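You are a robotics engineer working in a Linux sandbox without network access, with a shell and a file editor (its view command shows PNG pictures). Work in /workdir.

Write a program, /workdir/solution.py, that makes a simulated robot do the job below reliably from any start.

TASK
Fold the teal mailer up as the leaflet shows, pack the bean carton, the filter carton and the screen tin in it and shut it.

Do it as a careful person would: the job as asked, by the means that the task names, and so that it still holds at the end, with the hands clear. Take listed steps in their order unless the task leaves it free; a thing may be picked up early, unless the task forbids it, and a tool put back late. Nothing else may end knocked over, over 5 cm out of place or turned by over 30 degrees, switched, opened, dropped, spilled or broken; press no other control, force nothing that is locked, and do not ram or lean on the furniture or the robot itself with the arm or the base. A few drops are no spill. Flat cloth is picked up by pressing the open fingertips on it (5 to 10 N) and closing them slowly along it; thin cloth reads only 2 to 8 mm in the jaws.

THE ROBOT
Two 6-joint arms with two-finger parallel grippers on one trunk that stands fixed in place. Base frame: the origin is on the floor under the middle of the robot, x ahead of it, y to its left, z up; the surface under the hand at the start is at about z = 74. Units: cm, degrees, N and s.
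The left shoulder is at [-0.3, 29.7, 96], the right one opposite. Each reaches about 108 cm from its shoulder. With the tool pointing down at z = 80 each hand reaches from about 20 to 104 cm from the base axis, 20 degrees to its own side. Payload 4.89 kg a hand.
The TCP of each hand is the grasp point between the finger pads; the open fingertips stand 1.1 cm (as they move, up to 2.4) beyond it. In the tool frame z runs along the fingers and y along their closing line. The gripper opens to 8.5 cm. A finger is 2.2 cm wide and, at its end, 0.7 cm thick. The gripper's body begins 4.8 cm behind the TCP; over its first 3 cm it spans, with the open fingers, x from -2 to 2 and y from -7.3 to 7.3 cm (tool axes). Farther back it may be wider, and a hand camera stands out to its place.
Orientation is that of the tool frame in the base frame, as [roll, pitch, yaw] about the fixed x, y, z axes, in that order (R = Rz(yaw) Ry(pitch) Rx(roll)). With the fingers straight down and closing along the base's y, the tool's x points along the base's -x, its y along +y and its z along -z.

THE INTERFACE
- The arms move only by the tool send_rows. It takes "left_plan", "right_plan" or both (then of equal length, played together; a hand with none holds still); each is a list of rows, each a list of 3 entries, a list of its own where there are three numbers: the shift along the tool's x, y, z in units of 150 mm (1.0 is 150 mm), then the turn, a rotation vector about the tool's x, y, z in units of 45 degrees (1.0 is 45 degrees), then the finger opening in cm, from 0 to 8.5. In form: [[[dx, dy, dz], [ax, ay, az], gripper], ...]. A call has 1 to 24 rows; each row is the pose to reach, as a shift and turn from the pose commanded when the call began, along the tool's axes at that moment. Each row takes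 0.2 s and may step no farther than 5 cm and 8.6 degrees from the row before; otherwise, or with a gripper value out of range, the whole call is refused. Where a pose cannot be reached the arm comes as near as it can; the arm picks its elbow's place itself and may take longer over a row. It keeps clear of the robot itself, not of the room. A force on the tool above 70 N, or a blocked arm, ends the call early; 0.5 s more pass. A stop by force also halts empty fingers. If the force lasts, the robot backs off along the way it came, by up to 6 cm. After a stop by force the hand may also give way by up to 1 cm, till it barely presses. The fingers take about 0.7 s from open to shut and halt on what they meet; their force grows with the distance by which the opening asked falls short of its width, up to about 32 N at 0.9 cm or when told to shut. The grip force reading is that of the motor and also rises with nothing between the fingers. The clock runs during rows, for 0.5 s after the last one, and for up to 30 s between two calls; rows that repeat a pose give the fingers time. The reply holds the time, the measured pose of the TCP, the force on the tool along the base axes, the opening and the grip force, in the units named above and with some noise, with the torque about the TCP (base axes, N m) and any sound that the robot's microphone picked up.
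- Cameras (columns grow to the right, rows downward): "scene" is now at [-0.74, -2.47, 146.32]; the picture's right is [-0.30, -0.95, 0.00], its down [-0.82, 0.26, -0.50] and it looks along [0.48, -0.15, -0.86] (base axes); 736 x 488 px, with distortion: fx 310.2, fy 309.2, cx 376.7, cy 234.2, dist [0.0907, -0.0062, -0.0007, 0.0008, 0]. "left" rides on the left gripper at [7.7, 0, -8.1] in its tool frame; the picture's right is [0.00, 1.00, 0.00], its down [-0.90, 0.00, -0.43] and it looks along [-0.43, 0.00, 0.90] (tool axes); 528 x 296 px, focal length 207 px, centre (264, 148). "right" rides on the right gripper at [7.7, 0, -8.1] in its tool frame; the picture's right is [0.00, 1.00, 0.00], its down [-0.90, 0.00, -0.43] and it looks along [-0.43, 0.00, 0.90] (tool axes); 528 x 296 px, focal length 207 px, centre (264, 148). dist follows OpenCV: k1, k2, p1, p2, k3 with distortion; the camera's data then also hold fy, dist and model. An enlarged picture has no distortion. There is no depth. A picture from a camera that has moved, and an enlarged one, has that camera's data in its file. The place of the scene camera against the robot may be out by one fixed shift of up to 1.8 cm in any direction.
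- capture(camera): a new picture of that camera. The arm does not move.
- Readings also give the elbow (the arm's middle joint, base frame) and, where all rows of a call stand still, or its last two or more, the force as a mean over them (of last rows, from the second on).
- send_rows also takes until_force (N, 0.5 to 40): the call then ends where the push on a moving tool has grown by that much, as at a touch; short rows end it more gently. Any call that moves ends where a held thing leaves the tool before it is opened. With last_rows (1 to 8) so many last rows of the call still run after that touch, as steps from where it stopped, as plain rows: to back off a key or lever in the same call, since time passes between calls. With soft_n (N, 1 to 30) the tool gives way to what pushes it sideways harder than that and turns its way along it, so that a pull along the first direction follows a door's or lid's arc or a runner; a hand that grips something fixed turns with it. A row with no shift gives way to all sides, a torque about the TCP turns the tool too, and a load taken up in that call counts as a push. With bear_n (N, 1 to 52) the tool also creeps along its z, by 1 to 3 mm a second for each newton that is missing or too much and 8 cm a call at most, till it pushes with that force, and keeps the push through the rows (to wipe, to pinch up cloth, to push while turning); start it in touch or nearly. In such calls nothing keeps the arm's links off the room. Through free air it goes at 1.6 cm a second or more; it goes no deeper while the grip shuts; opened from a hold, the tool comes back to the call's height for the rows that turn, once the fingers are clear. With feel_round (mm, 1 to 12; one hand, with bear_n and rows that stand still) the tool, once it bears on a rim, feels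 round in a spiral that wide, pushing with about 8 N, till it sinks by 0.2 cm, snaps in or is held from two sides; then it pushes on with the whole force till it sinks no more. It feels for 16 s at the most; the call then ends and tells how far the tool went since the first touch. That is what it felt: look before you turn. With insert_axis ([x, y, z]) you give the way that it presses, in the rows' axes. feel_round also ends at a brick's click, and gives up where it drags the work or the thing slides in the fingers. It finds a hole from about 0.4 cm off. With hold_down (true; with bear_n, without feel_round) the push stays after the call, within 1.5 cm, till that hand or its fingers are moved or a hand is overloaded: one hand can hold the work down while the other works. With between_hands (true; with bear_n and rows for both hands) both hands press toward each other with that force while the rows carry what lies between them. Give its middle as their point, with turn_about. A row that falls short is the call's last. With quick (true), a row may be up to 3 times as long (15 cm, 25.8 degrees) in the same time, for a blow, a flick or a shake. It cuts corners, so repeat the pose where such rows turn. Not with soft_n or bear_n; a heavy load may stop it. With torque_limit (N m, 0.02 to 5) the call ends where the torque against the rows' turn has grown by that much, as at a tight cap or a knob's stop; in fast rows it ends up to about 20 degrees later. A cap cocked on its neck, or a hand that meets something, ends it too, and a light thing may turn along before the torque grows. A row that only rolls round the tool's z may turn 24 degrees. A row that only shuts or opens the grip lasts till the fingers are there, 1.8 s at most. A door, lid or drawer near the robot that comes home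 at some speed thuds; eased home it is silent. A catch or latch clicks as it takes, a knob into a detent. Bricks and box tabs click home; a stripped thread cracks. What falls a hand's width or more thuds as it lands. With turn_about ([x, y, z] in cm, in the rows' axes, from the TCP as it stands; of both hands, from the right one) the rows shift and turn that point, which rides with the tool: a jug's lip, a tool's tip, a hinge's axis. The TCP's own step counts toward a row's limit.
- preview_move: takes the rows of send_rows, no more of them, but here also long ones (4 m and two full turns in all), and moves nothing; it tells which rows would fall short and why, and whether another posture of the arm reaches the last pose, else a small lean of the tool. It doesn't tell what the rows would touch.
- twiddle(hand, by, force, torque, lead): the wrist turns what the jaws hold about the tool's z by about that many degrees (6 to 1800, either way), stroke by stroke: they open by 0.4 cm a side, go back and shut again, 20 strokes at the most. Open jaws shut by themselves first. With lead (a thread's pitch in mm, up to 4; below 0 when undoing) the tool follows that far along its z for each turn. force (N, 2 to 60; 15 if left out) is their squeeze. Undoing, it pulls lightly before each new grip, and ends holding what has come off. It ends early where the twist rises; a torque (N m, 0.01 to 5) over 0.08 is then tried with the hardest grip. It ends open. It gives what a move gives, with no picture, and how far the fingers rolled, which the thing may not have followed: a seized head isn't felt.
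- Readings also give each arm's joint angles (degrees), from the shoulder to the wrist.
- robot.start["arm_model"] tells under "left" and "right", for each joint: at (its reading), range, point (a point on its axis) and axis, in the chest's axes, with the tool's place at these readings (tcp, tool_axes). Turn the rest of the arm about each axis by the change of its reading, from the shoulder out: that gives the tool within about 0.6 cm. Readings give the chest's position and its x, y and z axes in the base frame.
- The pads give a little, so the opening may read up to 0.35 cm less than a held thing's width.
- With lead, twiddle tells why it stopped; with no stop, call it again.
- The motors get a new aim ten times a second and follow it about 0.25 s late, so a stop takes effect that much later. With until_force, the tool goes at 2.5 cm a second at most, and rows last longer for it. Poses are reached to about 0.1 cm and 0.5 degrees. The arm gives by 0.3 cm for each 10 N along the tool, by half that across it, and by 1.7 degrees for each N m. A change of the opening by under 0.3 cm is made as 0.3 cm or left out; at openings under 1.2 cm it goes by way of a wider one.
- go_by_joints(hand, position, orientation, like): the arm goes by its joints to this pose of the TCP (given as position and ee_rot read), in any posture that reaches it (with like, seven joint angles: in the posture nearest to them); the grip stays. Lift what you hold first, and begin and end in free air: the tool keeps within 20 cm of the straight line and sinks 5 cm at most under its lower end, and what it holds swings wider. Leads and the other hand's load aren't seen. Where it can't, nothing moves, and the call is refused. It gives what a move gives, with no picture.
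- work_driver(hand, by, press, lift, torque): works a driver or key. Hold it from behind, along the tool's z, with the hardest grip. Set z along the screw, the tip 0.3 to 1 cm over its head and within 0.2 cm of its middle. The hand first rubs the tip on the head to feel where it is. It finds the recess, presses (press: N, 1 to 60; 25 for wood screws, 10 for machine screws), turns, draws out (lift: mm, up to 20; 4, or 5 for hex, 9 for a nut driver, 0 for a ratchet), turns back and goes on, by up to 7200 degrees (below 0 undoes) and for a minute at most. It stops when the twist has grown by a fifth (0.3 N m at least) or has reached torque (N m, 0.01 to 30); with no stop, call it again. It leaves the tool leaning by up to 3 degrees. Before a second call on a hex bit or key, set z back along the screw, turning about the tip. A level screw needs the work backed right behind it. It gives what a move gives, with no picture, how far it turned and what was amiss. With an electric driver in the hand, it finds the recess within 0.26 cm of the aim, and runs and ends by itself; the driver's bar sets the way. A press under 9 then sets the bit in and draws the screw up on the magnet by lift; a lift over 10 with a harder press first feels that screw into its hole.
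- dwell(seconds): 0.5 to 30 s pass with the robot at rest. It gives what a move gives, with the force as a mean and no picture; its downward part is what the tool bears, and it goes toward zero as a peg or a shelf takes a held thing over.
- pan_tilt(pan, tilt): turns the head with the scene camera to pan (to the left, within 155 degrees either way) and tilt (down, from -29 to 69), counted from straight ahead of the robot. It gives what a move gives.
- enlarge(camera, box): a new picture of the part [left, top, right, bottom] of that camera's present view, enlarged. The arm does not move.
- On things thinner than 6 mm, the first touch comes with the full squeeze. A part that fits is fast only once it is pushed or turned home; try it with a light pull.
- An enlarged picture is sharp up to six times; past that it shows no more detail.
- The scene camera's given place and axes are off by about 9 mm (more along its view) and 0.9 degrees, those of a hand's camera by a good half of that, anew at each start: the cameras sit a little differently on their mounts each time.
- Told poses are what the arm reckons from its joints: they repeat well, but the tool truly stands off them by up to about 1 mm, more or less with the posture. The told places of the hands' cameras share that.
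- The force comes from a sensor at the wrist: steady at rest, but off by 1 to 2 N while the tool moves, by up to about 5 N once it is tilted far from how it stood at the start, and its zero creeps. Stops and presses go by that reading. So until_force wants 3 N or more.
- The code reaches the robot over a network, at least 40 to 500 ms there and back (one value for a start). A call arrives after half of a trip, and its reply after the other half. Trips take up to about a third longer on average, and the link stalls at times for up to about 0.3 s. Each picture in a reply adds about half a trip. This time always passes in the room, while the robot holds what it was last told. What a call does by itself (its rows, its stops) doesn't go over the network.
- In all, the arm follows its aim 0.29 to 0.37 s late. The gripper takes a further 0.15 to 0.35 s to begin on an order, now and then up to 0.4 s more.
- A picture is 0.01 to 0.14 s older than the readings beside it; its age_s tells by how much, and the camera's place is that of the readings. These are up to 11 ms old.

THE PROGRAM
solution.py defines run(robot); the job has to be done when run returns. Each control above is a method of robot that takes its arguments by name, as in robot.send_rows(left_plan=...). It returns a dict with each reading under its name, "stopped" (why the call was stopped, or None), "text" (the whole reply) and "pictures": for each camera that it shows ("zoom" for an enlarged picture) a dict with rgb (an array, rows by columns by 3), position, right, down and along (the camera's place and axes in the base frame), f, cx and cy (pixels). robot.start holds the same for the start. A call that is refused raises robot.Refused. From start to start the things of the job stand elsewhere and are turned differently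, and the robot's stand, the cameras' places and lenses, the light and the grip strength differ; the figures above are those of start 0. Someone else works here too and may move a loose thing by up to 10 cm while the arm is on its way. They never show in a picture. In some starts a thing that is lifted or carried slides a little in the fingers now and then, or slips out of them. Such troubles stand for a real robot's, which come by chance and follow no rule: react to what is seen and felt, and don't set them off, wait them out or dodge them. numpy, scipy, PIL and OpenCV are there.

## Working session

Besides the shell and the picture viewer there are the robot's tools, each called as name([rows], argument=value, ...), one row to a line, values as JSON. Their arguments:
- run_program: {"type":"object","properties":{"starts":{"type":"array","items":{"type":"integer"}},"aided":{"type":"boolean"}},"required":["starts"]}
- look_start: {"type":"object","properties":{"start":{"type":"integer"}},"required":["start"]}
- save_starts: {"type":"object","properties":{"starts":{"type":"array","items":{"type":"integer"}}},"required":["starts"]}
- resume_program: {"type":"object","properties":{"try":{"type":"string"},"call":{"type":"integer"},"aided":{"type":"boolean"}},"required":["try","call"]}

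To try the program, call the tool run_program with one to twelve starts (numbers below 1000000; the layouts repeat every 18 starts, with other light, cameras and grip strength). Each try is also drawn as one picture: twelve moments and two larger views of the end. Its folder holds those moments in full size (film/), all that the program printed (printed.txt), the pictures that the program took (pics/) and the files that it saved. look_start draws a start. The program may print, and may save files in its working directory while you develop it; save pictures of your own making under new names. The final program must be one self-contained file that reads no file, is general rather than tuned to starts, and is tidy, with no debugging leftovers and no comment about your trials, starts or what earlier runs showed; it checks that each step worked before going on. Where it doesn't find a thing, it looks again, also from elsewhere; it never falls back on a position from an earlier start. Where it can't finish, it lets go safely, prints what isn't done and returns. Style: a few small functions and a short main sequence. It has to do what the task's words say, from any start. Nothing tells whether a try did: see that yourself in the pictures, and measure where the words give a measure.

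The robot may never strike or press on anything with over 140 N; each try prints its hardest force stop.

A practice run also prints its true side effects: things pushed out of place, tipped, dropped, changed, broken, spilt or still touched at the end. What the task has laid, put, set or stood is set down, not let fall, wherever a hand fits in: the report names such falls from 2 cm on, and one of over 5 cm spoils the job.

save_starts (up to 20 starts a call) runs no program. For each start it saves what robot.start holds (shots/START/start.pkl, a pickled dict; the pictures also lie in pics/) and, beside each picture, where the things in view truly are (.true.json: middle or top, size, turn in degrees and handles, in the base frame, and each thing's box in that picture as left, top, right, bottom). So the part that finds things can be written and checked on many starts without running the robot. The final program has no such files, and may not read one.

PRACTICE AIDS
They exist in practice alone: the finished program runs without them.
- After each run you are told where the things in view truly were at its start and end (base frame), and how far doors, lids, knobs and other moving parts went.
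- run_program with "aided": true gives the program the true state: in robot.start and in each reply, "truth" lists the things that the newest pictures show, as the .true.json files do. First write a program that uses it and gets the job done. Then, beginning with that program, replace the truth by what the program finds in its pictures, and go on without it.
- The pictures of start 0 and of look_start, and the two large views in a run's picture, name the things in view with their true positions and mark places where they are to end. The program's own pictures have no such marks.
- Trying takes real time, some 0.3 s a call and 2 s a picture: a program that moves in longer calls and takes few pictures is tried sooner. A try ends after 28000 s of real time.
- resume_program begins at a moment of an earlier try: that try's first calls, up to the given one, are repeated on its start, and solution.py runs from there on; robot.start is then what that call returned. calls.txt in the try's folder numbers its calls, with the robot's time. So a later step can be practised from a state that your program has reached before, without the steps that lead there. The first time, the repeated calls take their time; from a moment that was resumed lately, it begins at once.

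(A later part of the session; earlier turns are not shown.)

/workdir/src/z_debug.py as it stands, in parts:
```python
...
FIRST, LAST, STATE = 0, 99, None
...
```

```bash
cd /workdir; cat > dev/lg.sh <<'E'
#!/bin/bash
# lg.sh run from to [width]
grep -v -E '^STATE|capture|enlarge' /workdir/runs/$1*/log.txt | awk -v a=$2 -v b=$3 '{n=($1=="#")?$2:$1} n>=a&&n<=b' | sed -E 's/ +/ /g; s/\[ /[/g; s/ \]/]/g; s/, 74\.[0-9]\]/]/; s/ t0$//; s/array//g' | cut -c1-${4:-230}
E
chmod +x dev/lg.sh; dev/lg.sh 040_start14 22 110
```

```text
22 t39 get_under:542 r [-14.25 -5.21 1.98] F[-7.4 -1. -2.6] g4.99 | fw=16 @[45.2, 11.8] 5
23 t42 get_under:543 r [-14.09 -5.37 0.88] F[-5.6 -1.7 -1.7] g4.99 | fw=14 @[45.3, 11.8] 6
24 t44 fold_front:565 r [-7.23 -5.32 5.81] F[-4.1 -0.1 1.4] g5.04 | fw=89 @[45.3, 11.8] 6
25 t46 crease:551 r [-2.35 -5.32 3.4] F[-7.8 -0. 10.8] g5.12 | fw=143 lfe=-15 rfe=-15 @[45.3, 11.8] 6
26 t56 crease:553 dwell | fw=146 lfe=-26 rfe=-26 @[45.3, 11.8] 6
27 t59 fold_front:567 r [-9.09 -16.02 14.12] F[0.3 0.7 -0.2] g5.04 | fw=86 lfe=-12 rfe=-12 @[45.3, 11.8] 6
28 t60 unpin_floor:494 l [0.85 2.97 3.19] F[0.3 -0.2 -1.2] g8.51 | fw=86 lfe=-12 rfe=-12 @[45.1, 11.8] 6
29 t61 unpin_floor:496 l [3.91 7.04 15.18] F[-0.4 -0.6 -1.] g8.51 | fw=86 lfe=-12 rfe=-12 @[45.1, 11.8] 6
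# 29 == fold_back () | fw=86 lfe=-12 rfe=-12 @[45.1, 11.8] 6
30 t65 come_over:441 l [2.09 19.09 27.99] F[0.1 -0.1 -0.2] g6.05 r [-2.68 -5.53 17.2] F[-0.5 -0.1 0.1] g7.01 | fw=86 lfe=-12 rfe=-12 @[45.1, 11.8] 6
# 33 mailer [45.21 11.77 73.99 6.29] seen 367 each [(([-0.03, -0.05, 0.06]), 98), (([-0.03, 0.06, -0.07]), 137), (([0.06, 0.02, -0.03]), 134)] | fw=86 lfe=-12 rfe=-12 @[45.1, 11.8] 6
34 t68 pin_floor:488 r [-2.25 -1.5 1.81] F[-0.3 0.1 0.9] g7.01 | fw=86 lfe=-12 rfe=-12 @[45.1, 11.8] 6
35 t70 pin_floor:489 r [-2.23 -1.53 0.59] F[-0.4 0.8 2.1] g7.04 TOUCH | fw=86 lfe=-12 rfe=-12 @[45.1, 11.8] 6
36 t72 pin_floor:490 r [-2.13 -1.43 0.51] F[-9.7 -1.9 28.8] g7.36 | fw=86 lfe=-12 rfe=-12 @[45.2, 11.8] 6
37 t77 get_under:527 l [24.54 12.79 0.75] F[0.2 0.2 0.1] g3.23 | fw=86 lfe=-12 rfe=-12 @[45.2, 11.8] 6
38 t78 get_under:528 l [24.5 12.8 0.02] F[-0.1 0.1 -0.2] g3.23 TOUCH | fw=86 lfe=-12 rfe=-12 @[45.2, 11.8] 6
39 t79 get_under:529 l [24.5 12.8 0.05] F[-0.3 -0.2 -0.1] g3.23 | fw=86 lfe=-12 rfe=-12 @[45.2, 11.8] 6
40 t80 lean_on:515 l [23.99 12.59 0.09] F[0.2 0.1 -0.2] g3.23 TOUCH | fw=86 lfe=-12 rfe=-12 @[45.2, 11.8] 6
41 t81 lean_on:516 l [23.96 12.59 0.07] F[5.6 1.5 -0.4] g3.23 | fw=86 lfe=-12 rfe=-12 @[45.2, 11.8] 6
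42 t82 lean_on:519 l [23.95 12.6 0.08] F[6.7 1.8 -0.3] g3.23 | fw=86 lfe=-12 rfe=-12 @[45.2, 11.8] 6
# 42 edge offset [0.16 0.16 0.09] | fw=86 lfe=-12 rfe=-12 @[45.2, 11.8] 6
43 t84 get_under:542 l [23.8 12.56 2.25] F[6.4 2.5 -0.3] g3.23 | bw=5 fw=86 lfe=-12 l=4 rfe=-12 @[45.2, 11.8] 6
44 t87 get_under:543 l [23.71 12.62 1.11] F[5.8 4.6 -0.4] g3.23 | bw=2 fw=86 lfe=-12 llw=7 l=4 rfe=-12 @[45.2, 11.8] 6
45 t90 fold_back:582 l [9.76 11.43 14.66] F[2.1 0.7 -1.5] g3.2 | bw=72 fw=86 lfe=-12 llw=3 l=15 rfe=-12 @[45.2, 11.8] 6
46 t94 fold_back:583 l [6.37 5.02 5.91] F[2.8 -0. -0.1] g0.0 | bw=89 fw=86 lfe=-12 l=6 rfe=-12 @[45.2, 11.8] 6
47 t96 crease:551 l [1.69 5.02 3.91] F[11.4 -2.1 13.2] g0.0 | bw=140 fw=86 lbe=-8 lfe=-12 l=-53 rbe=-8 rfe=-12 @[45.2, 11.8] 6
48 t106 crease:553 dwell | bw=142 fw=86 lbe=-13 lfe=-11 l=-57 rbe=-13 rfe=-11 @[45.2, 11.8] 6
49 t112 fold_back:585 l [2.08 24.04 20.03] F[0. 0.1 -0.4] g6.08 | bw=76 fw=86 lfe=-11 l=-29 rfe=-11 @[45.2, 11.8] 6
50 t112 unpin_floor:494 r [-1.89 -1.49 2.6] F[-0.5 -0.1 -0.2] g6.88 | bw=76 fw=86 lfe=-11 l=-29 rfe=-11 @[45.2, 11.8] 6 t0 !! ['stopped in row 1 (right hand): the held thing left the tool; the commanded pose is now the measured on
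51 t113 unpin_floor:494 r [-2.08 -1.48 3.88] F[-0.2 0.2 0.] g6.88 | bw=76 fw=86 lfe=-11 l=-29 rfe=-11 @[45.2, 11.8] 6
52 t115 unpin_floor:496 r [0.97 -5.49 15.88] F[-0.6 0.4 0.1] g6.88 | bw=76 fw=86 l=-29 rfe=-11 @[45.2, 11.8] 6
# 52 == slide_into_reach () | bw=76 fw=86 l=-29 rfe=-11 @[45.2, 11.8] 6
# 52 == fold_ears left | bw=76 fw=86 l=-29 rfe=-11 @[45.2, 11.8] 6
53 t118 come_over:441 l [2.13 19.03 27.97] F[-0.2 0.8 -0.6] g6.08 r [-5.88 -10.56 17.53] F[0.4 0.2 -1.2] g6.0 | bw=76 fw=86 l=-29 rfe=-11 @[45.2, 11.8] 6
# 56 mailer [45.29 11.83 73.99 6.65] seen 162 each [(([0.01, -0.05, 0.02]), 61), (([0.02, 0.07, -0.06]), 64), (([-0.06, 0.1 , -0.09]), 38)] | bw=76 fw=86 l=-29 rfe=-11 @[45.2, 11.8] 6
57 t121 take_hold:448 r [-5.99 -4.69 4.67] F[0.4 -0.3 -0.6] g6.0 | bw=76 fw=86 lfe=-11 l=-29 rfe=-11 @[45.2, 11.8] 6
58 t123 take_hold:449 r [-5.97 -4.49 4.21] F[0.6 -0.3 -1.] g0.29 | bw=75 fw=90 lfe=-11 l=-29 rfe=-11 @[45.2, 11.8] 6
59 t124 take_hold:449 r [-5.97 -4.48 4.21] F[0.4 -0.4 -0.9] g0.29 | bw=74 fw=90 lfe=-11 l=-29 rfe=-11 @[45.2, 11.8] 6
60 t130 fold_ears:618 l [3.15 14.73 4.16] F[8.3 9.1 2.8] g4.56 | bw=108 fw=92 lbe=24 lfe=-11 llw=-24 low=-6 lwt=4 rfe=-11 row=2 @[44.7, 11.8] 8 t2
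61 t131 fold_ears:618 l [3.5 10.23 4.53] F[10.3 24.9 10.] g4.32 | bw=113 fw=93 lbe=29 lfe=-11 llw=-87 low=-12 lwt=8 l=-52 rfe=-11 row=2 @[45.1, 8.2] 3 t3
62 t139 fold_ears:620 dwell | bw=113 fw=93 lbe=30 lfe=-11 llw=-86 low=-12 lwt=8 l=-52 rfe=-11 row=3 @[45.2, 8.1] 4 t3
63 t141 fold_ears:622 l [3.04 17.74 11.87] F[0. 0. -0.6] g4.48 | bw=77 fw=90 lbe=14 lfe=-11 llw=-49 low=-2 rfe=-11 row=2 @[45.5, 9.0] 7 t3
64 t147 fold_ears:618 l [-2.95 9.61 4.01] F[0. 0.1 -0.2] g4.48 | bw=76 fw=90 lbe=14 lfe=-11 llw=-49 low=-2 rfe=-11 row=2 @[45.5, 9.0] 7 t3
65 t155 fold_ears:620 dwell | bw=76 fw=90 lbe=14 lfe=-11 llw=-49 low=-2 rfe=-11 row=2 @[45.5, 9.0] 7 t3
66 t157 fold_ears:622 l [-3.09 17.87 12.05] F[0.2 -0. -0.5] g4.48 | bw=76 fw=90 lbe=14 lfe=-11 low=-2 rfe=-11 row=2 @[45.5, 9.0] 7 t3
67 t160 fold_ears:623 l [-0.03 19.03 14.09] F[-0.3 0.2 -0.1] g6.08 | bw=76 fw=90 lbe=14 lfe=-11 low=-2 rfe=-11 row=2 @[45.5, 9.0] 7 t3
69 t162 let_go:402 r [-5.93 -4.56 4.42] F[0.3 -0.3 -0.9] g4.0 | bw=75 fw=86 lbe=14 lfe=-11 rfe=-11 @[45.6, 8.9] 6
70 t163 let_go:403 r [-5.91 -8.38 12.56] F[0.2 0.2 -1.3] g4.0 | bw=75 fw=86 lbe=14 lfe=-11 rfe=-11 @[45.6, 8.9] 6
# 70 == fold_ears right | bw=75 fw=86 lbe=14 lfe=-11 rfe=-11 @[45.6, 8.9] 6
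71 t165 come_over:441 l [-5.9 10.64 17.51] F[1. -0.2 -0.8] g6.08 r [2.06 -19.02 27.97] F[0. 0.4 -0.6] g6.0 | bw=75 fw=86 lbe=14 lfe=-11 llw=-49 l=-30 @[45.6, 8.9] 6
# 74 mailer [45.61 8.85 74.12 6.55] seen 163 each [(([0.04, 0.01, 0.11]), 59), (([-0.14, -0.22, 0.09]), 44), (([0.05, 0.03, -0.05]), 62)] | bw=75 fw=86 lbe=14 lfe=-11 llw=-49 l=-30 @[45.6, 8.9] 6
75 t168 take_hold:448 l [-6. 4.74 4.81] F[0.4 -0. -0.5] g6.08 | bw=75 fw=86 lbe=14 lfe=-11 llw=-49 l=-30 rfe=-11 @[45.6, 8.9] 6
76 t170 take_hold:449 l [-6.01 4.5 4.32] F[0.7 -0.4 -0.6] g0.29 | bw=74 fw=90 lbe=14 lfe=-11 llw=-49 l=-30 rfe=-11 @[45.5, 9.0] 6
77 t171 take_hold:449 l [-6.01 4.5 4.32] F[1. -0.2 -0.8] g0.29 | bw=74 fw=90 lbe=14 lfe=-11 llw=-49 l=-30 rfe=-11 @[45.5, 9.0] 6
78 t176 fold_ears:618 r [3.15 -14.91 4.13] F[8.3 -13.4 4.1] g4.56 | bw=100 fw=92 lbe=14 lfe=-11 rbe=29 rfe=-11 rlw=-8 row=-4 rwt=3 @[44.9, 8.9] 5 t1
79 t178 fold_ears:618 r [3.44 -10.42 4.57] F[11.2 -27. 15.2] g4.35 | bw=106 fw=93 lfe=-11 low=-2 l=-37 rbe=35 rfe=-11 rlw=-26 row=-9 rwt=7 @[44.5, 12.6] 10 t2
80 t186 fold_ears:620 dwell | bw=105 fw=93 lfe=-11 l=-37 rbe=36 rfe=-11 rlw=-24 row=-10 rwt=8 @[44.5, 12.6] 10 t2
81 t188 fold_ears:622 r [2.97 -17.8 11.81] F[0. 0.4 -0.2] g4.48 | bw=74 fw=88 lbe=10 lfe=-11 low=2 rbe=18 rfe=-11 rlw=-13 row=-2 @[45.1, 11.8] 6 t3
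82 t193 fold_ears:618 r [-2.96 -9.65 3.89] F[0.2 -0. 0.] g4.48 | bw=74 fw=88 lbe=10 lfe=-11 low=2 rbe=18 rfe=-11 rlw=-13 row=-2 @[45.1, 11.8] 6 t3
83 t200 fold_ears:620 dwell | bw=74 fw=88 lbe=10 lfe=-11 low=2 rbe=18 rfe=-11 rlw=-13 row=-2 @[45.1, 11.8] 6 t3
84 t202 fold_ears:622 r [-3.06 -17.96 11.93] F[0. 0.2 -0.3] g4.48 | bw=74 fw=88 lbe=10 lfe=-11 low=2 rbe=18 rfe=-11 row=-2 @[45.1, 11.8] 6 t3
85 t206 fold_ears:623 r [-0.01 -19.02 13.91] F[0. 0. -0.3] g6.0 | bw=74 fw=88 lbe=10 lfe=-11 low=2 rbe=18 rfe=-11 row=-2 @[45.1, 11.8] 6 t3
87 t207 let_go:402 l [-6.01 4.55 4.48] F[0.5 0. -1.2] g4.0 | bw=73 fw=86 lbe=10 lfe=-11 rbe=18 rfe=-11 rlw=-13 @[45.2, 11.8] 6
88 t209 let_go:403 l [-5.94 8.34 12.63] F[0.3 -0.2 -1.1] g4.0 | bw=73 fw=86 lbe=10 lfe=-11 rbe=18 rfe=-11 rlw=-13 @[45.2, 11.8] 6
# 88 == fold_right_side () | bw=73 fw=86 lbe=10 lfe=-11 rbe=18 rfe=-11 rlw=-13 @[45.2, 11.8] 6
89 t210 come_over:441 l [-5.95 10.67 17.42] F[0.8 -0.1 -1.3] g6.0 r [1.96 -18.98 27.91] F[-0.2 0.1 -0.1] g6.0 | bw=73 fw=86 lbe=10 lfe=-11 llw=-49 l=-31 rfe=-11 rlw=-13 @[45.2, 11.8] 6
# 92 mailer [45.15 11.75 74.18 6.53] seen 146 each [(([0.03, 0.03, 0.08]), 57), (([-0.78, -0.29, 1.85]), 37), (([0.02, 0.03, 0.08]), 60)] | bw=73 fw=86 lbe=10 lfe=-11 llw=-49 l=-31 rfe=-11 rlw=-13 @[45.2, 11.8] 6
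93 t213 take_hold:448 l [-5.95 4.68 4.83] F[1.1 -0.1 -0.7] g6.0 | bw=73 fw=86 lbe=10 lfe=-11 llw=-49 l=-31 rfe=-11 @[45.2, 11.8] 6
94 t215 take_hold:449 l [-5.94 4.45 4.37] F[0.8 -0.2 -0.8] g0.29 | bw=72 fw=90 lbe=10 lfe=-11 llw=-49 l=-31 rfe=-11 @[45.1, 11.9] 7
95 t216 take_hold:449 l [-5.94 4.46 4.37] F[0.9 -0. -1.] g0.29 | bw=72 fw=90 lbe=11 lfe=-11 llw=-49 l=-31 rfe=-11 @[45.1, 11.9] 7
96 t220 raise_strip:662 l [-5.94 5.19 5.2] F[0.9 -0.2 2.] g0.29 r [-3.12 -25.22 2.43] F[0.6 -0.4 -0.8] g0.0 | bw=63 fw=90 lbe=12 lfe=-11 low=7 rfe=-11 @[45.1, 12.0, 75.7] 6 t8
97 t222 raise_strip:663 l [-5.89 4.52 4.38] F[0.5 2.5 -0.4] g0.29 r [-3.03 -24.56 2.49] F[0.4 -3.2 -0.2] g0.0 | bw=63 fw=90 lbe=12 lfe=-11 rbe=18 rfe=-11 riw=8 row=10 rwt=9 @[45.1, 12.0] 7
98 t224 raise_strip:664 r [-3.15 -11.13 12.48] F[-0.2 -0.5 -0.4] g0.0 | bw=58 fw=90 lbe=12 lfe=-11 rbe=18 rfe=-12 riw=-2 rwt=16 @[45.1, 11.9] 7
99 t226 raise_strip:666 r [-3.14 -8.15 7.43] F[0.3 -0.3 0.2] g5.76 | bw=58 fw=90 lbe=12 lfe=-11 rbe=18 rfe=-12 riw=-2 rwt=16 @[45.1, 11.9] 7
100 t228 let_go:402 l [-5.87 4.55 4.51] F[0.5 -0.1 -0.6] g4.0 | bw=58 fw=86 lbe=12 lfe=-11 rbe=18 rfe=-12 riw=-2 rwt=16 @[45.1, 11.9] 7
101 t229 let_go:403 l [-5.91 8.34 12.64] F[0.4 -0.1 -1.7] g4.0 | bw=58 fw=86 lbe=12 lfe=-11 rbe=18 rfe=-12 riw=-2 rwt=16 @[45.1, 11.9] 7
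102 t234 fold_right_side:705 l [17.8 11.76 8.44] F[0.5 -0.1 -1.4] g3.2 | bw=58 fw=86 lbe=12 llw=-50 l=-31 rbe=18 rfe=-12 riw=-2 rwt=16 @[45.1, 11.8] 5 t2
103 t237 fold_right_side:706 l [10.25 11.39 13.82] F[0.9 -0.5 -1.5] g3.2 | bw=58 fw=86 lbe=12 llw=-50 l=-31 rbe=18 rfe=-12 riw=-2 rwt=16 @[45.1, 11.8] 5
104 t238 lock_strip:673 r [-3.15 -8.17 6.41] F[0.3 0.1 0.4] g5.76 | bw=58 fw=86 lbe=12 llw=-50 l=-31 rbe=18 rfe=-12 riw=-2 rwt=16 @[45.1, 11.8] 5
105 t239 lock_strip:673 r [-3.15 -8.18 5.58] F[-0.1 -0.1 0.5] g5.15 | bw=58 fw=86 lbe=12 llw=-50 l=-31 rbe=18 rfe=-12 riw=-2 rwt=16 @[45.1, 11.8] 5
106 t241 lock_strip:673 r [-3.16 -8.4 4.81] F[0.2 0.6 0.4] g4.35 | bw=58 fw=86 lbe=12 llw=-50 l=-31 rbe=18 rfe=-12 riw=-2 rwt=16 @[45.1, 11.8] 5
107 t242 lock_strip:673 r [-3.2 -8.63 4.09] F[0.2 0.3 0.3] g3.55 | bw=58 fw=86 lbe=12 llw=-50 l=-31 rbe=18 rfe=-12 riw=-2 rwt=16 @[45.1, 11.8] 5
108 t244 lock_strip:673 r [-3.17 -8.89 3.55] F[0.2 0.6 0.8] g2.75 | bw=58 fw=86 lbe=12 llw=-50 l=-31 rbe=18 rfe=-12 riw=-2 rwt=16 @[45.1, 11.8] 5
109 t245 lock_strip:673 r [-3.1 -9.21 3.23] F[0. 0. 0.8] g1.89 | bw=58 fw=86 lbe=12 llw=-50 l=-31 rbe=18 rfe=-12 riw=-2 rwt=16 @[45.1, 11.8] 5
110 t247 lock_strip:674 r [-3.17 -9.59 2.81] F[0.1 0.2 0.3] g1.15 | bw=58 fw=86 lbe=12 llw=-50 l=-31 rbe=18 rfe=-12 riw=-2 rwt=16 @[45.1, 11.8] 5
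```

```bash
cd /workdir; sed -n 1,64p dev/ops.py | grep -v '^$' | cut -c1-260; sed -n 92,104p dev/ops.py | cut -c1-260
```

```text
SIDE = {'left': 1, 'right': -1}
class Flap:
    """An edge of the flat blank that swings up about a crease."""
    def __init__(s, hinge, out, spot, normal, gap, first):
        s.H = vec(*hinge, 0.15); s.axis = np.cross(out, Z); s.spot = vec(*spot, 0); s.u = unit(normal); s.w = np.cross(s.u, Z)
        s.gap = gap; s.R0 = aim(-Z, -np.sign(s.u[0]) * s.u); s.face = np.sign(s.u[0]) * 1.1
        s.first = first * np.sign(s.w[1]); s.half = gap / 2 + 0.8; s.radius = (s.spot - s.H) @ out
    def pose(s, a, slant, depth=0.0, inset=0.0, roll=0.0, yaw=0.0, on=0):
        """a: swing; slant: lean of the fingers from the card's normal; depth: tips past the edge; on: which finger (1 first, -1 second)."""
        R = turn(s.w, -slant) @ turn(Z, -yaw * s.first) @ turn(s.u, -roll * s.first) @ s.R0
        b = min(slant, 90)
        point = s.spot + on * s.first * s.half * s.w - inset * s.u - depth * (Z * cosd(b) + s.u * sind(b))
        p, R, gap = key(point, R, s.gap, s.face, on * s.first * s.half * np.sign(s.R0[:, 1] @ s.w))
        Q = turn(s.axis, a)
        return s.H + Q @ (p - s.H), Q @ R, gap
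def front_flap(): return Flap((-5.9, 0), -X, (-13.1, -5.3), -X, 5.0, 1)
def lid_flap(s=1): return Flap((5.9, 0), X, (22.6, 12.05 * s), (0.937, 0.35 * s, 0), 3.2, -s)
def floor_hold_a(): return key((2.5, 3.0, 0.3), lean(X, 35), 8.5, -1.1)
def floor_hold_b(): return key((-3.3, 0.0, 0.3), lean(-X, 14), 7.0, 1.1)
def back_push(a, r=5.7):
    n = vec(sind(a), 0, -cosd(a))
    return against(vec(5.9 + r * cosd(a), 5.0, 0.15 + r * sind(a)) + 0.15 * n, n, lean(X, 52, Y), 0)
def clamp_pose(s, gap=0.0): return key((-5.9, 4.5 * s, 4.3), lean(s * Y, 25, s * Y), 0)[:2] + (gap,)
def ear_push(s, k, e):
    n = vec(k * cosd(e), s * sind(e), 0); d = vec(-k * sind(e), s * cosd(e), 0)
    tilt = np.interp(e, [20, 90], [33, 0]) if k > 0 else 0
    r = np.interp(e, [10, 60], [4.6, 3.6]) if k > 0 else 3.6
    return against(vec(5.9 * k, 9.5 * s, 4.0) + r * d + 0.15 * n, n, lean(s * Y, tilt), 4.5, -s)
def park(h): return key((-4, 27 * SIDE[h], 27), DOWN, 8.5)
def press_down(g, h, k, preload=0.75):
    g.go(h, (k[0] + 12 * Z, *k[1:]), (k[0] + 1.2 * Z, *k[1:])); g.shift(h, -2.5 * Z, until_force=4); g.log('touch', h)
    g.go(h, *[g.now(h)] * 8, bear_n=30, hold_down=True); g.log('hold', h)
def lift_off(g, h, by=14):
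    g.shift(h, 3.5 * Z); g.sync(h); g.shift(h, (by - 3.5) * Z)
def lean_on(g, h, way, force, reach_by=1.8):
    """Move along way till the fingers press on something with that force; returns the give that this took."""
    rest = g.force(h)
    for _ in range(4):
        g.shift(h, reach_by * way, until_force=4); g.shift(h, 0.25 * way); push = (rest - g.force(h)) @ way; g.log(f'edge {push:.1f}', h)
        if push > 3:
            more = np.clip((force - push) / 25, -0.2, 0.2); g.shift(h, more * way); return force / 25
        reach_by = 1.0
def get_under(g, h, f, a, force):
    k = f.pose(0, 0, inset=-0.8, yaw=4, on=1)
    g.go(h, (k[0] + 12 * Z, *k[1:]), (k[0] + 0.7 * Z, *k[1:])); g.shift(h, -1.6 * Z, until_force=3); g.log('table', h)
    g.shift(h, 0.06 * Z)
    preload = lean_on(g, h, -f.u, force)
    d = g.now(h)[0] - f.pose(0, 0, yaw=4, on=1, inset=preload)[0]; print('   offset', d)
    def at(a, inset, **kw):
        p, R, gap = f.pose(a, a, inset=inset, **kw); return p + d, R, gap
    g.go(h, *[at(b, preload, yaw=4, on=1) for b in np.linspace(0, a, 6)[1:]]); g.log('lifted', h)
    roll = np.degrees(1.2 / (2 * f.half)); drop = 2 * f.half * sind(roll)
    g.go(h, *[at(a, preload, yaw=4, roll=r, on=1) for r in np.linspace(0, roll, 4)[1:]], at(a, preload, yaw=2, roll=roll, on=1), at(a, preload, roll=roll, on=1),
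         *[at(a, preload * 0.8, yaw=y, roll=r, on=-1, depth=drop) for y, r in ((-2, roll), (-4, roll), (-4, roll / 2), (-4, 0))], at(a, preload * 0.6, on=-1, depth=drop)); g.log('under', h); print('      hold', g.force(HANDS[h == 'left']))
def fold_front(g):
    g.play({'left': [key((8, 8, 16), lean(X, 35), 8.5)], 'right': [key((-15, -6, 16), DOWN, 5)]})
    press_down(g, 'left', floor_hold_a())
    f = front_flap(); get_under(g, 'right', f, 18, 9.5)
    def push(a): return f.pose(a, a + min(20, a - 18), 1.5, inset=1.5 * max(0, sind(min(a + 20, 90)) - sind(min(a + 20, 90))))
    g.go('right', *[push(a) for a in (25, 32, 40, 50, 60, 70, 80, 90, 100, 110, 120, 130, 140, 150)]); g.last = g.r.dwell(seconds=9); g.log('top', 'right')
    g.go('right', *[push(a) for a in (135, 120, 105, 90, 75)]); g.log('rest', 'right')
    g.shift('right', 14 * Z); lift_off(g, 'left', 18)
def fold_ears(g, h):
    s = SIDE[h]
    for k in (1, -1):
        k0 = ear_push(s, k, -26)
        g.go(h, (k0[0] + vec(0, 6 * s, 10), *k0[1:]), (k0[0] + vec(0, 4 * s, 1), *k0[1:]), k0)
        g.go(h, *[ear_push(s, k, e) for e in (0, 15, 30, 45, 60, 75, 90, 105, 120, 135, 155)])
        g.last = g.r.dwell(seconds=7); g.log(f'ear {k}', h)
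        g.go(h, *[ear_push(s, k, e) for e in (130, 110, 90, 70)]); g.shift(h, (0, 3 * s, 8))
SIDE_X = -3.1
def tilted(k, s, deg):
    """The pose k, rolled with the box about its far bottom edge."""
    P = vec(0, -9.8 * s, 0); Q = turn(s * X, deg)
    return P + Q @ (k[0] - P), Q @ k[1], k[2]
```

```bash
cd /workdir; sed -n 104,200p dev/ops.py | grep -v '^$' | cut -c1-280; grep -n "^def \(aim\|lean\|key\|tip_key\|against\|touch\)" -A8 dev/lib.py | cut -c1-200 | head -70
```

```text
    return P + Q @ (k[0] - P), Q @ k[1], k[2]
def side_lift(s, a, roll=0.0, off=0.0):
    """Shut fingers under the end of the side strip, which rises at a degrees."""
    u = 19.6 * cosd(roll) - 9.8 + 15.3 * cosd(a) + off; z = 19.6 * sind(roll) + 15.3 * sind(a)
    return key((SIDE_X, u * s, z), lean(s * Y, 25), 0, dy=-1.5 * s, dz=-2.7)
def side_push(s, a, top, inner, gap, tilt, r=4.5):
    """The inner finger on the inner wall, the three creases being bent so far."""
    way = lambda e: vec(0, s * cosd(e), sind(e))
    e = a + top + inner; n = way(e - 90)
    point = vec(SIDE_X, 9.8 * s, 0.15) + 7.34 * way(a) + 0.66 * way(a + top) + r * way(e) + 0.15 * n
    return against(point, n, lean(s * Y, tilt), gap, -s)
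def side_pinch(s, z, gap): return key((SIDE_X, 9.47 * s, z), DOWN, 1.0)[:2] + (gap,)
def raise_side(g, h):
    s = SIDE[h]; o = HANDS[h == 'left']; hold = g.now(o)
    rise = lambda roll: np.degrees(np.arcsin((34.9 * sind(9) - 19.6 * sind(roll)) / 15.3))
    k = side_lift(s, 9, 9, 2.5)
    g.play({h: [(k[0] + 12 * Z, *k[1:]), k, side_lift(s, 9, 9, 0.2)], o: [hold] + [tilted(hold, s, 9)] * 2}, step=3); g.log('under', h)
    g.play({h: [side_lift(s, rise(b), b) for b in (7, 5, 3, 1, 0)], o: [tilted(hold, s, b) for b in (7, 5, 3, 1, 0)]}); g.log('down', h)
    g.go(h, *[side_lift(s, a) for a in (28, 36, 45, 55, 65)], side_push(s, 78, 0, 0, 0, 25), side_push(s, 90, 0, 0, 0, 22))
    g.go(h, *[side_push(s, 90, *p) for p in ((15, 0, 1.5, 20), (30, 0, 3, 18), (45, 0, 4.5, 16), (55, 10, 5.8, 14), (55, 25, 5.8, 12), (55, 35, 5.8, 10))]); g.log('over', h)
def lock_side(g, h):
    s = SIDE[h]
    for p in ((65, 40, 5.8, 8), (70, 50, 5.2, 5), (75, 60, 4.4, 0), (80, 67, 3.6, 0), (85, 73, 2.8, 0), (88, 81, 1.9, 0)):
        g.go(h, side_push(s, 90, *p)); g.log(f'{p[:2]}', h)
    g.go(h, side_pinch(s, 2.8, 1.2), side_pinch(s, 2.8, 0)); g.shift(h, 0 * Z); g.log('pinch', h)
def setup(robot):
    g = Rig(robot)
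    def look(P=(0, 0, 4), w=170, frame=False):
        if 'scene' not in g.__dict__: g.scene = robot.start['pictures']['scene'] if 'scene' in robot.start.get('pictures', {}) else robot.capture(camera='scene')['pictures']['scene']
        g.last = zoom(robot, 'scene', g.scene, g.O + g.F @ vec(*P), w); print('LOOK', angles(g.last))
        if frame: reframe()
    def reframe():
        m = things(g.last)['teal mailer']; g.frame(m['centre'][0], m['centre'][1], m['yaw'] + 90)
    g.look = look; g.reframe = reframe; reframe()
    return g
LID = -29
def wall_hold(s, gap=0.0): return key((-2.0, 9.47 * s, 4.6), lean(-X, 27), 1.0)[:2] + (gap,)
def hold_wall(g, h):
    k = wall_hold(SIDE[h], 3.0); g.go(h, (k[0] - 8 * k[1][:, 2], *k[1:]), k); g.go(h, wall_hold(SIDE[h])); g.shift(h, 0 * Z); g.log('held', h)
def let_go(g, h, gap=3.0, back=9):
    g.shift(h, 0 * Z, gap=gap); g.shift(h, -back * g.now(h)[1][:, 2])
def tuck_pinch(s, t, lid, gap, back=0.0, slant=45):
    R = aim(-X * cosd(slant) - s * Y * sind(slant), -X)
    k = key((27.4, 4.3 * s, 0.15), R, 0, dz=back)[:2] + (gap,)
    return on_lid(swung(k, (24.67, 0, 0.15), -Y, t), 89.5, lid)
def wing_tool(s): return aim(-s * Y * cosd(30) - X * sind(30), -X)
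def wing_push(s, w, lid, gap, off=0.0, r=4.8):
    R = wing_tool(s); n = vec(0, s * sind(w), -cosd(w))
    return on_lid(against(vec(19.8, s * (8.7 + r * cosd(w)), 0.15 + r * sind(w)) + (0.15 + off) * n, n, R, gap, int(np.sign(R[2, 1]))), 89.5, lid)
def wing_pinch(s, lid, gap, back=0.0): return on_lid(key((19.8, 4.8 * s, gap / 2), wing_tool(s), gap, dz=back), 89.5, lid)
def rim_pin(s): return key((0, 9.95 * s, 7.6), lean(s * Y, 30, s * Y), 8.0, dx=-0.5)
def lid_escort(s, phi, gap, d=9.4, off=0.0):
    """Upright open fingers astride the lid's corner, the rear one on the lid's outer face."""
    along = vec(-sind(phi), 0, cosd(phi)); out = vec(cosd(phi), 0, sind(phi))
    point = vec(5.9, 2.0 * s, 7.45) + d * along + 0.15 * out
    R = lean(X, max(0, -phi), s * Y)
    return key(point + (off - gap / 2) * np.cross(R[:, 2], Y), R, gap)
def tuck_gap(phi, t, d=7.6):
    """The opening at which the front finger holds the tuck at t degrees."""
    drop = (11.47 - d) * cosd(phi)
    return (11.47 - d) * sind(phi) + drop * np.tan(np.radians(180 - phi - t)) + 0.4
def press_home(g, h):
    s = SIDE[h]
    g.go(h, side_pinch(s, 3.3, 2.2), side_pinch(s, 3.3, 0)); g.shift(h, 0 * Z)
    for _ in range(5):
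        g.shift(h, -0.22 * Z); g.log('press', h)
        if 'click' in g.last['text']: break
    g.go(h, side_pinch(s, 3.3, 0))
def wing_grip(s, w, lid, gap, back=0.0):
    k = key((19.0, 11.5 * s, 0.15), wing_tool(s), 0, dz=back)[:2] + (gap,)
    return on_lid(swung(k, (0, 8.7 * s, 0.15), s * X, w), 89.5, lid)
def fold_tuck(g, h):
    s = SIDE[h]; k = tuck_pinch(s, 0, LID, 7, 7)
    g.go(h, (k[0] + vec(-8, 6 * s, 5), *k[1:]), k, tuck_pinch(s, 0, LID, 7)); g.go(h, tuck_pinch(s, 0, LID, 0)); g.shift(h, 0 * Z); g.log('tuck held', h)
    for tt in ((15, 30, 45, 60), (75, 90), (105, 120)):
        g.go(h, *[tuck_pinch(s, t, LID - t / 7, 0) for t in tt]); g.log(f'tuck {tt[-1]}', h)
    g.last = g.r.dwell(seconds=5)
    g.go(h, *[tuck_pinch(s, t, LID - (t - 65) / 4, 0) for t in (105, 90, 70)]); g.log('tuck back', h); let_go(g, h, 3.0, 7); g.log('tuck free', h)
def fold_wing(g, h):
    s = SIDE[h]; k = wing_grip(s, 0, LID, 6, 6.5)
    g.go(h, (k[0] + vec(-5, 3 * s, 4), *k[1:]), k, wing_grip(s, 0, LID, 6)); g.go(h, wing_grip(s, 0, LID, 0)); g.shift(h, 0 * Z); g.log('wing held', h)
    g.go(h, *[wing_grip(s, w, LID, 0) for w in range(15, 106, 15)]); g.log('wing turned', h)
    g.go(h, *[wing_grip(s, w, LID, 0) for w in (90, 75, 60)]); let_go(g, h, 3.0, 6); g.log('wing loose', h)
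    g.go(h, wing_grip(s, 30, LID, 7, 8), wing_push(s, 55, LID, 7.5, off=3)); g.log('wing beside', h)
    for part in (((60, 0, 7.5), (75, 0, 7.5), (90, 0, 7.5)), ((110, 0, 6.0), (130, 0, 4.2))):
        g.go(h, *[wing_push(s, w, LID + l, gap) for w, l, gap in part]); g.log(f'wing {part[-1][0]}', h)
    g.go(h, wing_pinch(s, LID, 3.0), wing_pinch(s, LID, 1.6)); g.last = g.r.dwell(seconds=7); g.log('wing pinched', h)
    g.go(h, wing_push(s, 130, LID, 4.6), wing_push(s, 110, LID, 6.5), wing_push(s, 90, LID, 7.5), wing_push(s, 90, LID, 7.5, off=6)); g.log('wing free', h)
def bear(g, h, force):
    g.shift(h, -2 * Z, until_force=4)
    for _ in range(4):
        short = force - g.force(h)[2]
        if short < 3: break
        g.shift(h, -min(0.5, short / 30) * Z)
def shut_lid(g, h):
    s = SIDE[h]; k = lid_escort(s, -28, 8.5, off=1.0)
    g.go(h, (k[0] - 8 * k[1][:, 2], *k[1:]), k); g.log('astride', h)
14:def aim(along, camera):
15-    z = unit(along); x = unit(camera - z * (camera @ z))
16-    return np.column_stack([x, np.cross(z, x), z])
17-def reach(gap): return np.sqrt(5.75**2 - (gap / 2 - 0.57)**2) - 3.3
18:def key(point, R, gap, dx=0.0, dy=0.0, dz=0.0):
19-    """Pose with the spot (dx, dy, dz) from the middle of the fingertips at point."""
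20-    return np.asarray(point, float) - R @ vec(dx, dy, reach(gap) + dz), R, gap
21-DOWN = aim(-Z, -X)
22:def lean(way, deg, camera=-X): return aim(-Z * cosd(deg) - unit(way) * sind(deg), camera)
23:def against(point, normal, R, gap, finger=0):
24-    """Pose with a fingertip (0: both, shut) touching the plane through point."""
25-    lo, hi = (-0.8, 1.5) if finger == 0 else (0.4, 1.1)
26-    ends = [(-0.8, 0), (0.8, 0), (-1.5, -0.7), (1.5, -0.7)] if finger == 0 else [(-0.4, 0), (0.4, 0), (1.1 * finger, -0.7)]
27-    depth = max(-normal @ R @ vec(x, y, z) for x in (-1.1, 1.1) for y, z in ends)
28-    return key(point + depth * normal, R, gap, dy=finger * (gap / 2 + 0.4))
29-
30-class Rig:
31-    def __init__(s, robot):
```

```bash
cd /workdir; dev/lg.sh 040_start4 8 40 200; echo; dev/lg.sh 040_start9 52 75 200; grep -h -A1 "ear -\?1" runs/02[0-9]*/printed.txt | cut -c1-200 | head -12
```

```text
# 8 survey [34.54 27.37 74. -24.9] seen 668 each [157, 59, 171, 101, 188] mounts {'scene': ([0.58, -0.15, 0.58, -0.48, 0.2 , 0.08]), 'left': ([-0.22, -0.29, -0.06, 0.2 , 0.18, -0.81]), 'right': ([0.03
# 8 == fold_front () | @[34.3, 27.3] -25
9 t22 come_over:441 l [2.04 19.01 28.04] F[0.3 0.3 0.1] g6.04 r [0.04 0. 14.3] F[-0.1 -1. 0.3] g8.51 | @[34.3, 27.3] -25
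# 12 mailer [34.53 27.4 74. -24.9] seen 335 each [(([0.02, -0.04, -0.01]), 153), (([-0.04, 0.05, 0.01]), 151), (([0.15, 0.06, -0.3]), 36)] | @[34.3, 27.3] -25
13 t27 slide:504 r [-0.02 0.05 1.29] F[-0.5 -0.4 0.9] g8.51 | @[34.3, 27.3] -25
14 t29 bear_down:479 r [-0.04 0.08 0.3] F[0.5 0.1 2.5] g8.51 TOUCH | @[34.3, 27.3] -25
15 t30 bear_down:483 r [-0.04 0.08 0.28] F[0.5 -2.3 9.4] g8.55 | @[34.3, 27.3] -25
16 t31 bear_down:483 r [-0.04 0.08 0.27] F[0.2 -3. 12.4] g8.55 | @[34.3, 27.3] -25
17 t33 slide:507 r [0.03 0.23 0.18] F[1.7 3.1 9.2] g8.63 | @[33.9, 24.4] -20
18 t35 slide:508 r [-0.01 0.08 11.75] F[0.7 0.3 0.6] g8.51 | @[33.9, 24.3] -20
19 t39 come_over:441 l [12.61 6.98 15.41] F[0.7 1.1 0.8] g8.51 r [2.12 -19.05 27.97] F[-0.1 0.1 -0.7] g6.04 | @[33.9, 24.3] -20
# 22 mailer [34.07 24.33 73.97 -19.92] seen 421 each [(([0.02, 0.02, 0.01]), 190), (([-0.05, -0.07, -0.05]), 146), (([-0.04, 0.04, 0.14]), 90)] | @[33.9, 24.3] -20
23 t44 pin_floor:488 l [1.54 3.01 2.09] F[0. 0.5 1.2] g8.51 | @[33.9, 24.3] -20
24 t46 pin_floor:489 l [1.51 2.99 0.91] F[1. 0.2 2.6] g8.51 TOUCH | @[33.9, 24.3] -20
25 t49 pin_floor:490 l [1.49 3. 0.83] F[9.4 -0.3 29.7] g8.55 | @[33.9, 24.3] -20
26 t53 get_under:527 r [-12.96 -12.07 6.93] F[0.6 -0.5 -0.2] g5.05 | @[33.9, 24.3] -20
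# 26 MISSED a pose is out of reach | @[33.9, 24.3] -20
27 t54 let_go:402 l [1.47 3. 0.83] F[8.6 -0.1 29.9] g8.55 | @[33.9, 24.3] -20
28 t56 let_go:403 l [5.98 2.99 7.29] F[0.2 0.5 0.6] g8.51 | @[33.9, 24.3] -20
29 t57 let_go:402 r [-13.04 -11.99 7.43] F[0.8 -0.5 0.4] g7.11 | @[33.9, 24.3] -20
30 t58 let_go:403 r [-13.03 -11.99 8.32] F[0.2 0.3 -0.2] g7.11 | @[33.9, 24.3] -20
31 t59 let_go:402 l [5.97 3.02 7.28] F[0.1 0.4 0.6] g8.51 | @[33.9, 24.3] -20
32 t61 let_go:403 l [11.12 3.05 14.63] F[0.1 0.4 0.7] g8.51 | @[33.9, 24.3] -20
33 t62 let_go:402 r [-13.03 -11.99 8.81] F[-0. 0.1 -0.1] g8.51 | @[33.9, 24.3] -20
34 t64 let_go:403 r [-13.03 -12. 9.41] F[-0.1 -0.3 0.2] g8.51 | @[33.9, 24.3] -20

52 t134 unpin_floor:496 r [0.86 -5.41 15.8] F[-1.5 -0.3 -1.2] g6.99 | bw=76 fw=86 l=-28 rfe=-11 @[36.9, 11.6] 9
# 52 == slide_into_reach () | bw=76 fw=86 l=-28 rfe=-11 @[36.9, 11.6] 9
53 t136 come_over:441 l [2.16 19. 28.11] F[0.2 -0.1 -0.1] g6.04 r [0.06 -0.03 14.29] F[-0.3 -0.1 -0.7] g8.48 | bw=76 fw=86 lfe=-11 l=-28 rfe=-11 @[36.9, 11.6] 9
# 56 mailer [36.93 11.75 73.95 9.36] seen 168 each [(([0.01, -0.1 , -0.03]), 67), (([-0.01, 0.02, 0.01]), 47), (([0. , 0.09, 0.]), 59)] | bw=76 fw=86 lfe=-11 l=-28 rfe=-11 @[36.9, 11.6] 9
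57 t141 slide:504 r [0.04 0.1 1.26] F[-0.9 0.7 -0.6] g8.48 | bw=76 fw=86 lfe=-11 l=-28 rfe=-11 @[36.9, 11.6] 9
58 t142 bear_down:479 r [0.03 0.08 0.29] F[-0.3 1.1 0.5] g8.52 TOUCH | bw=76 fw=86 lfe=-11 l=-28 rfe=-11 @[36.9, 11.6] 9
59 t144 bear_down:483 r [0.02 0.09 0.25] F[-2.6 -0.8 8.2] g8.55 | bw=76 fw=86 lfe=-11 l=-28 rfe=-11 @[36.9, 11.6] 9
60 t145 bear_down:483 r [0.03 0.1 0.24] F[-3.9 -1.9 13.4] g8.55 | bw=76 fw=86 lfe=-11 l=-28 rfe=-11 @[36.9, 11.6] 9
61 t147 slide:507 r [-8.88 -2.58 0.27] F[-0.7 0. 1.9] g8.52 | bw=74 fw=86 lfe=-11 l=-28 rfe=-11 @[37.7, 12.0] 9 t0 !! ['stops so far: 1, the hardest at 70 N', 'stopped in row 3 (right hand): the force
# 61 MISSED stopped in row 3 (right hand): the force on the tool passed its limit at 70 N (the readings are from after the stop); the commanded pose is now the measured one | bw=74 fw=86 lfe=-11 l=-28
62 t148 let_go:402 r [-8.88 -2.56 0.29] F[-0.5 0.1 2.3] g8.52 | bw=74 fw=86 lfe=-11 l=-28 rfe=-11 @[37.7, 12.0] 9 t0 !! ['stops so far: 1, the hardest at 70 N']
63 t150 let_go:403 r [-8.87 -2.59 9.14] F[-0.5 0.4 -1.] g8.48 | bw=74 fw=86 lfe=-11 l=-28 rfe=-11 @[37.7, 12.0] 9 t0 !! ['stops so far: 1, the hardest at 70 N']
64 t154 stand_clear:398 l [1.91 18.94 28.01] F[0.1 -0.1 0.3] g6.04 r [2. -19. 27.86] F[-0.9 0.8 -0.7] g6.01 | bw=74 l=-28 rfe=-11 @[37.7, 12.0] 9 t0 !! ['stops so far: 1, the hardest at 70 N']
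# 64 == slide_into_reach () | bw=74 l=-28 rfe=-11 @[37.7, 12.0] 9
# 64 == fold_ears left | bw=74 l=-28 rfe=-11 @[37.7, 12.0] 9
65 t156 come_over:441 l [1.92 18.92 28.01] F[0.2 -0.2 0.2] g6.04 r [-5.85 -10.71 17.35] F[-0.9 0.1 0.6] g6.01 | bw=74 fw=86 l=-28 rfe=-11 @[37.7, 12.0] 9 t0 !! ['stops so far: 1, the hardest at 70 N']
# 68 mailer [37.69 12.03 73.97 9.42] seen 158 each [(([-0.01, -0.04, 0.01]), 67), (([0.03, 0.01, -0.04]), 58), (([-0.01, 0.31, 0.23]), 32)] | bw=74 fw=86 l=-28 rfe=-11 @[37.7, 12.0] 9
69 t161 take_hold:448 r [-5.99 -4.65 4.74] F[-1.1 0.5 0.3] g6.01 | bw=74 fw=86 lfe=-11 l=-28 rfe=-11 @[37.7, 12.0] 9 t0 !! ['stops so far: 1, the hardest at 70 N']
70 t163 take_hold:449 r [-5.98 -4.44 4.26] F[-1.3 -0.1 0.5] g0.29 | bw=74 fw=90 lfe=-11 l=-29 rfe=-11 @[37.6, 12.0] 9 t0 !! ['stops so far: 1, the hardest at 70 N']
71 t164 take_hold:449 r [-5.98 -4.43 4.27] F[-1.2 0.2 0.5] g0.29 | bw=74 fw=90 lfe=-11 l=-29 rfe=-11 @[37.6, 12.0] 9 t0 !! ['stops so far: 1, the hardest at 70 N']
72 t170 fold_ears:618 l [3.03 14.66 4.16] F[7.7 8.6 1.3] g4.6 | bw=107 fw=91 lbe=25 lfe=-11 llw=-22 low=-7 lwt=4 rfe=-11 row=2 @[37.1, 11.9] 11 t2 !! ['stops so far: 1, the hardest at 70 N']
73 t172 fold_ears:618 l [3.27 10.26 4.55] F[10.7 29.6 14.7] g4.36 | bw=112 fw=93 lbe=29 lfe=-11 llw=-60 low=-11 lwt=8 l=-49 rfe=-11 row=2 @[37.7, 8.1] 7 t3 !! ['stops so far: 1, the hardest at 70 N']
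74 t180 fold_ears:620 dwell | bw=112 fw=93 lbe=30 lfe=-11 llw=-60 low=-11 lwt=8 l=-49 rfe=-11 row=3 @[37.7, 7.9] 7 t3 !! ['stops so far: 1, the hardest at 70 N']
75 t183 fold_ears:622 l [2.93 17.69 11.88] F[-0.2 0.1 0.5] g4.52 | bw=77 fw=90 lbe=14 lfe=-11 llw=-33 low=-2 rfe=-11 row=2 @[38.2, 8.9] 10 t3 !! ['stops so far: 1, the hardest at 70 N']
ear 1 45 l t 110.5 tip [ 4.13 15.73  3.02] F [ 1.61  0.94 -1.1 ] gap 4.51 | bw=93 fw=90 lbe=38 lfe=-12 llw=1 rbe=-1 rfe=-12 @[45.2, 11.8, 74.2] -84.0 0
ear 1 90 l t 111.9 tip [ 2.22 13.41  3.99] F [ 0.55  1.45 -0.7 ] gap 4.51 | bw=92 fw=90 lbe=87 lfe=-12 llw=1 rbe=-1 rfe=-12 @[45.2, 11.8, 74.2] -84.0 0
ear 1 150 l t 113.4 tip [2.56 9.86 4.  ] F [-0.25  1.43  0.1 ] gap 4.51 | bw=77 fw=89 lbe=131 lfe=-12 llw=1 l=-29 rfe=-12 @[45.3, 11.7, 74.2] -84.0 1
rest l t 124.1 tip [ 3.   17.68 11.53] F [ 0.16 -0.42 -0.6 ] gap 4.56 | bw=73 fw=89 lbe=77 llw=1 rbe=-1 rfe=-12 @[45.2, 11.8, 74.2] -84.0 0
ear -1 45 l t 128.2 tip [-4.68 15.92  3.93] F [-2.5   0.16 -0.2 ] gap 4.51 | bw=72 fw=89 lbe=77 lfe=30 rbe=-1 rfe=-12 @[45.4, 11.7, 74.2] -85.0 1
ear -1 90 l t 129.5 tip [-2.35 13.34  3.97] F [-0.78  1.19  0.1 ] gap 4.51 | bw=72 fw=89 lbe=77 lfe=87 rbe=-1 rfe=-12 @[45.3, 11.7, 74.2] -85.0 0
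ear -1 150 l t 131.1 tip [-2.73  9.85  3.99] F [ 0.36  1.47 -0.3 ] gap 4.51 | bw=71 fw=89 lbe=77 lfe=144 rbe=-1 rfe=-12 @[45.2, 11.8, 74.2] -84.0 1
rest l t 141.6 tip [-3.12 17.86 12.  ] F [ 0.02  0.2  -0.3 ] gap 4.56 | bw=71 fw=89 lbe=77 lfe=85 rbe=-1 rfe=-12 @[45.2, 11.8, 74.2] -84.0 0
--
ear 1 45 r t 160.8 tip [  4.25 -15.84   3.04] F [ 1.38 -1.25 -1.6 ] gap 4.48 | bw=92 fw=90 lbe=77 lfe=85 rbe=33 rfe=-12 @[45.0, 11.7, 74.2] -85.0 0
ear 1 90 r t 162.1 tip [  2.3  -13.43   4.  ] F [ 1.19 -1.13 -0.7 ] gap 4.48 | bw=92 fw=90 lbe=77 lfe=85 rbe=86 rfe=-12 @[45.0, 11.8, 74.2] -84.0 0
ear 1 150 r t 163.7 tip [ 2.74 -9.89  4.05] F [ 0.23 -0.73  0.5 ] gap 4.51 | bw=75 fw=90 lbe=77 lfe=85 rbe=133 rfe=-12 @[45.1, 11.8, 74.2] -84.0 0
```

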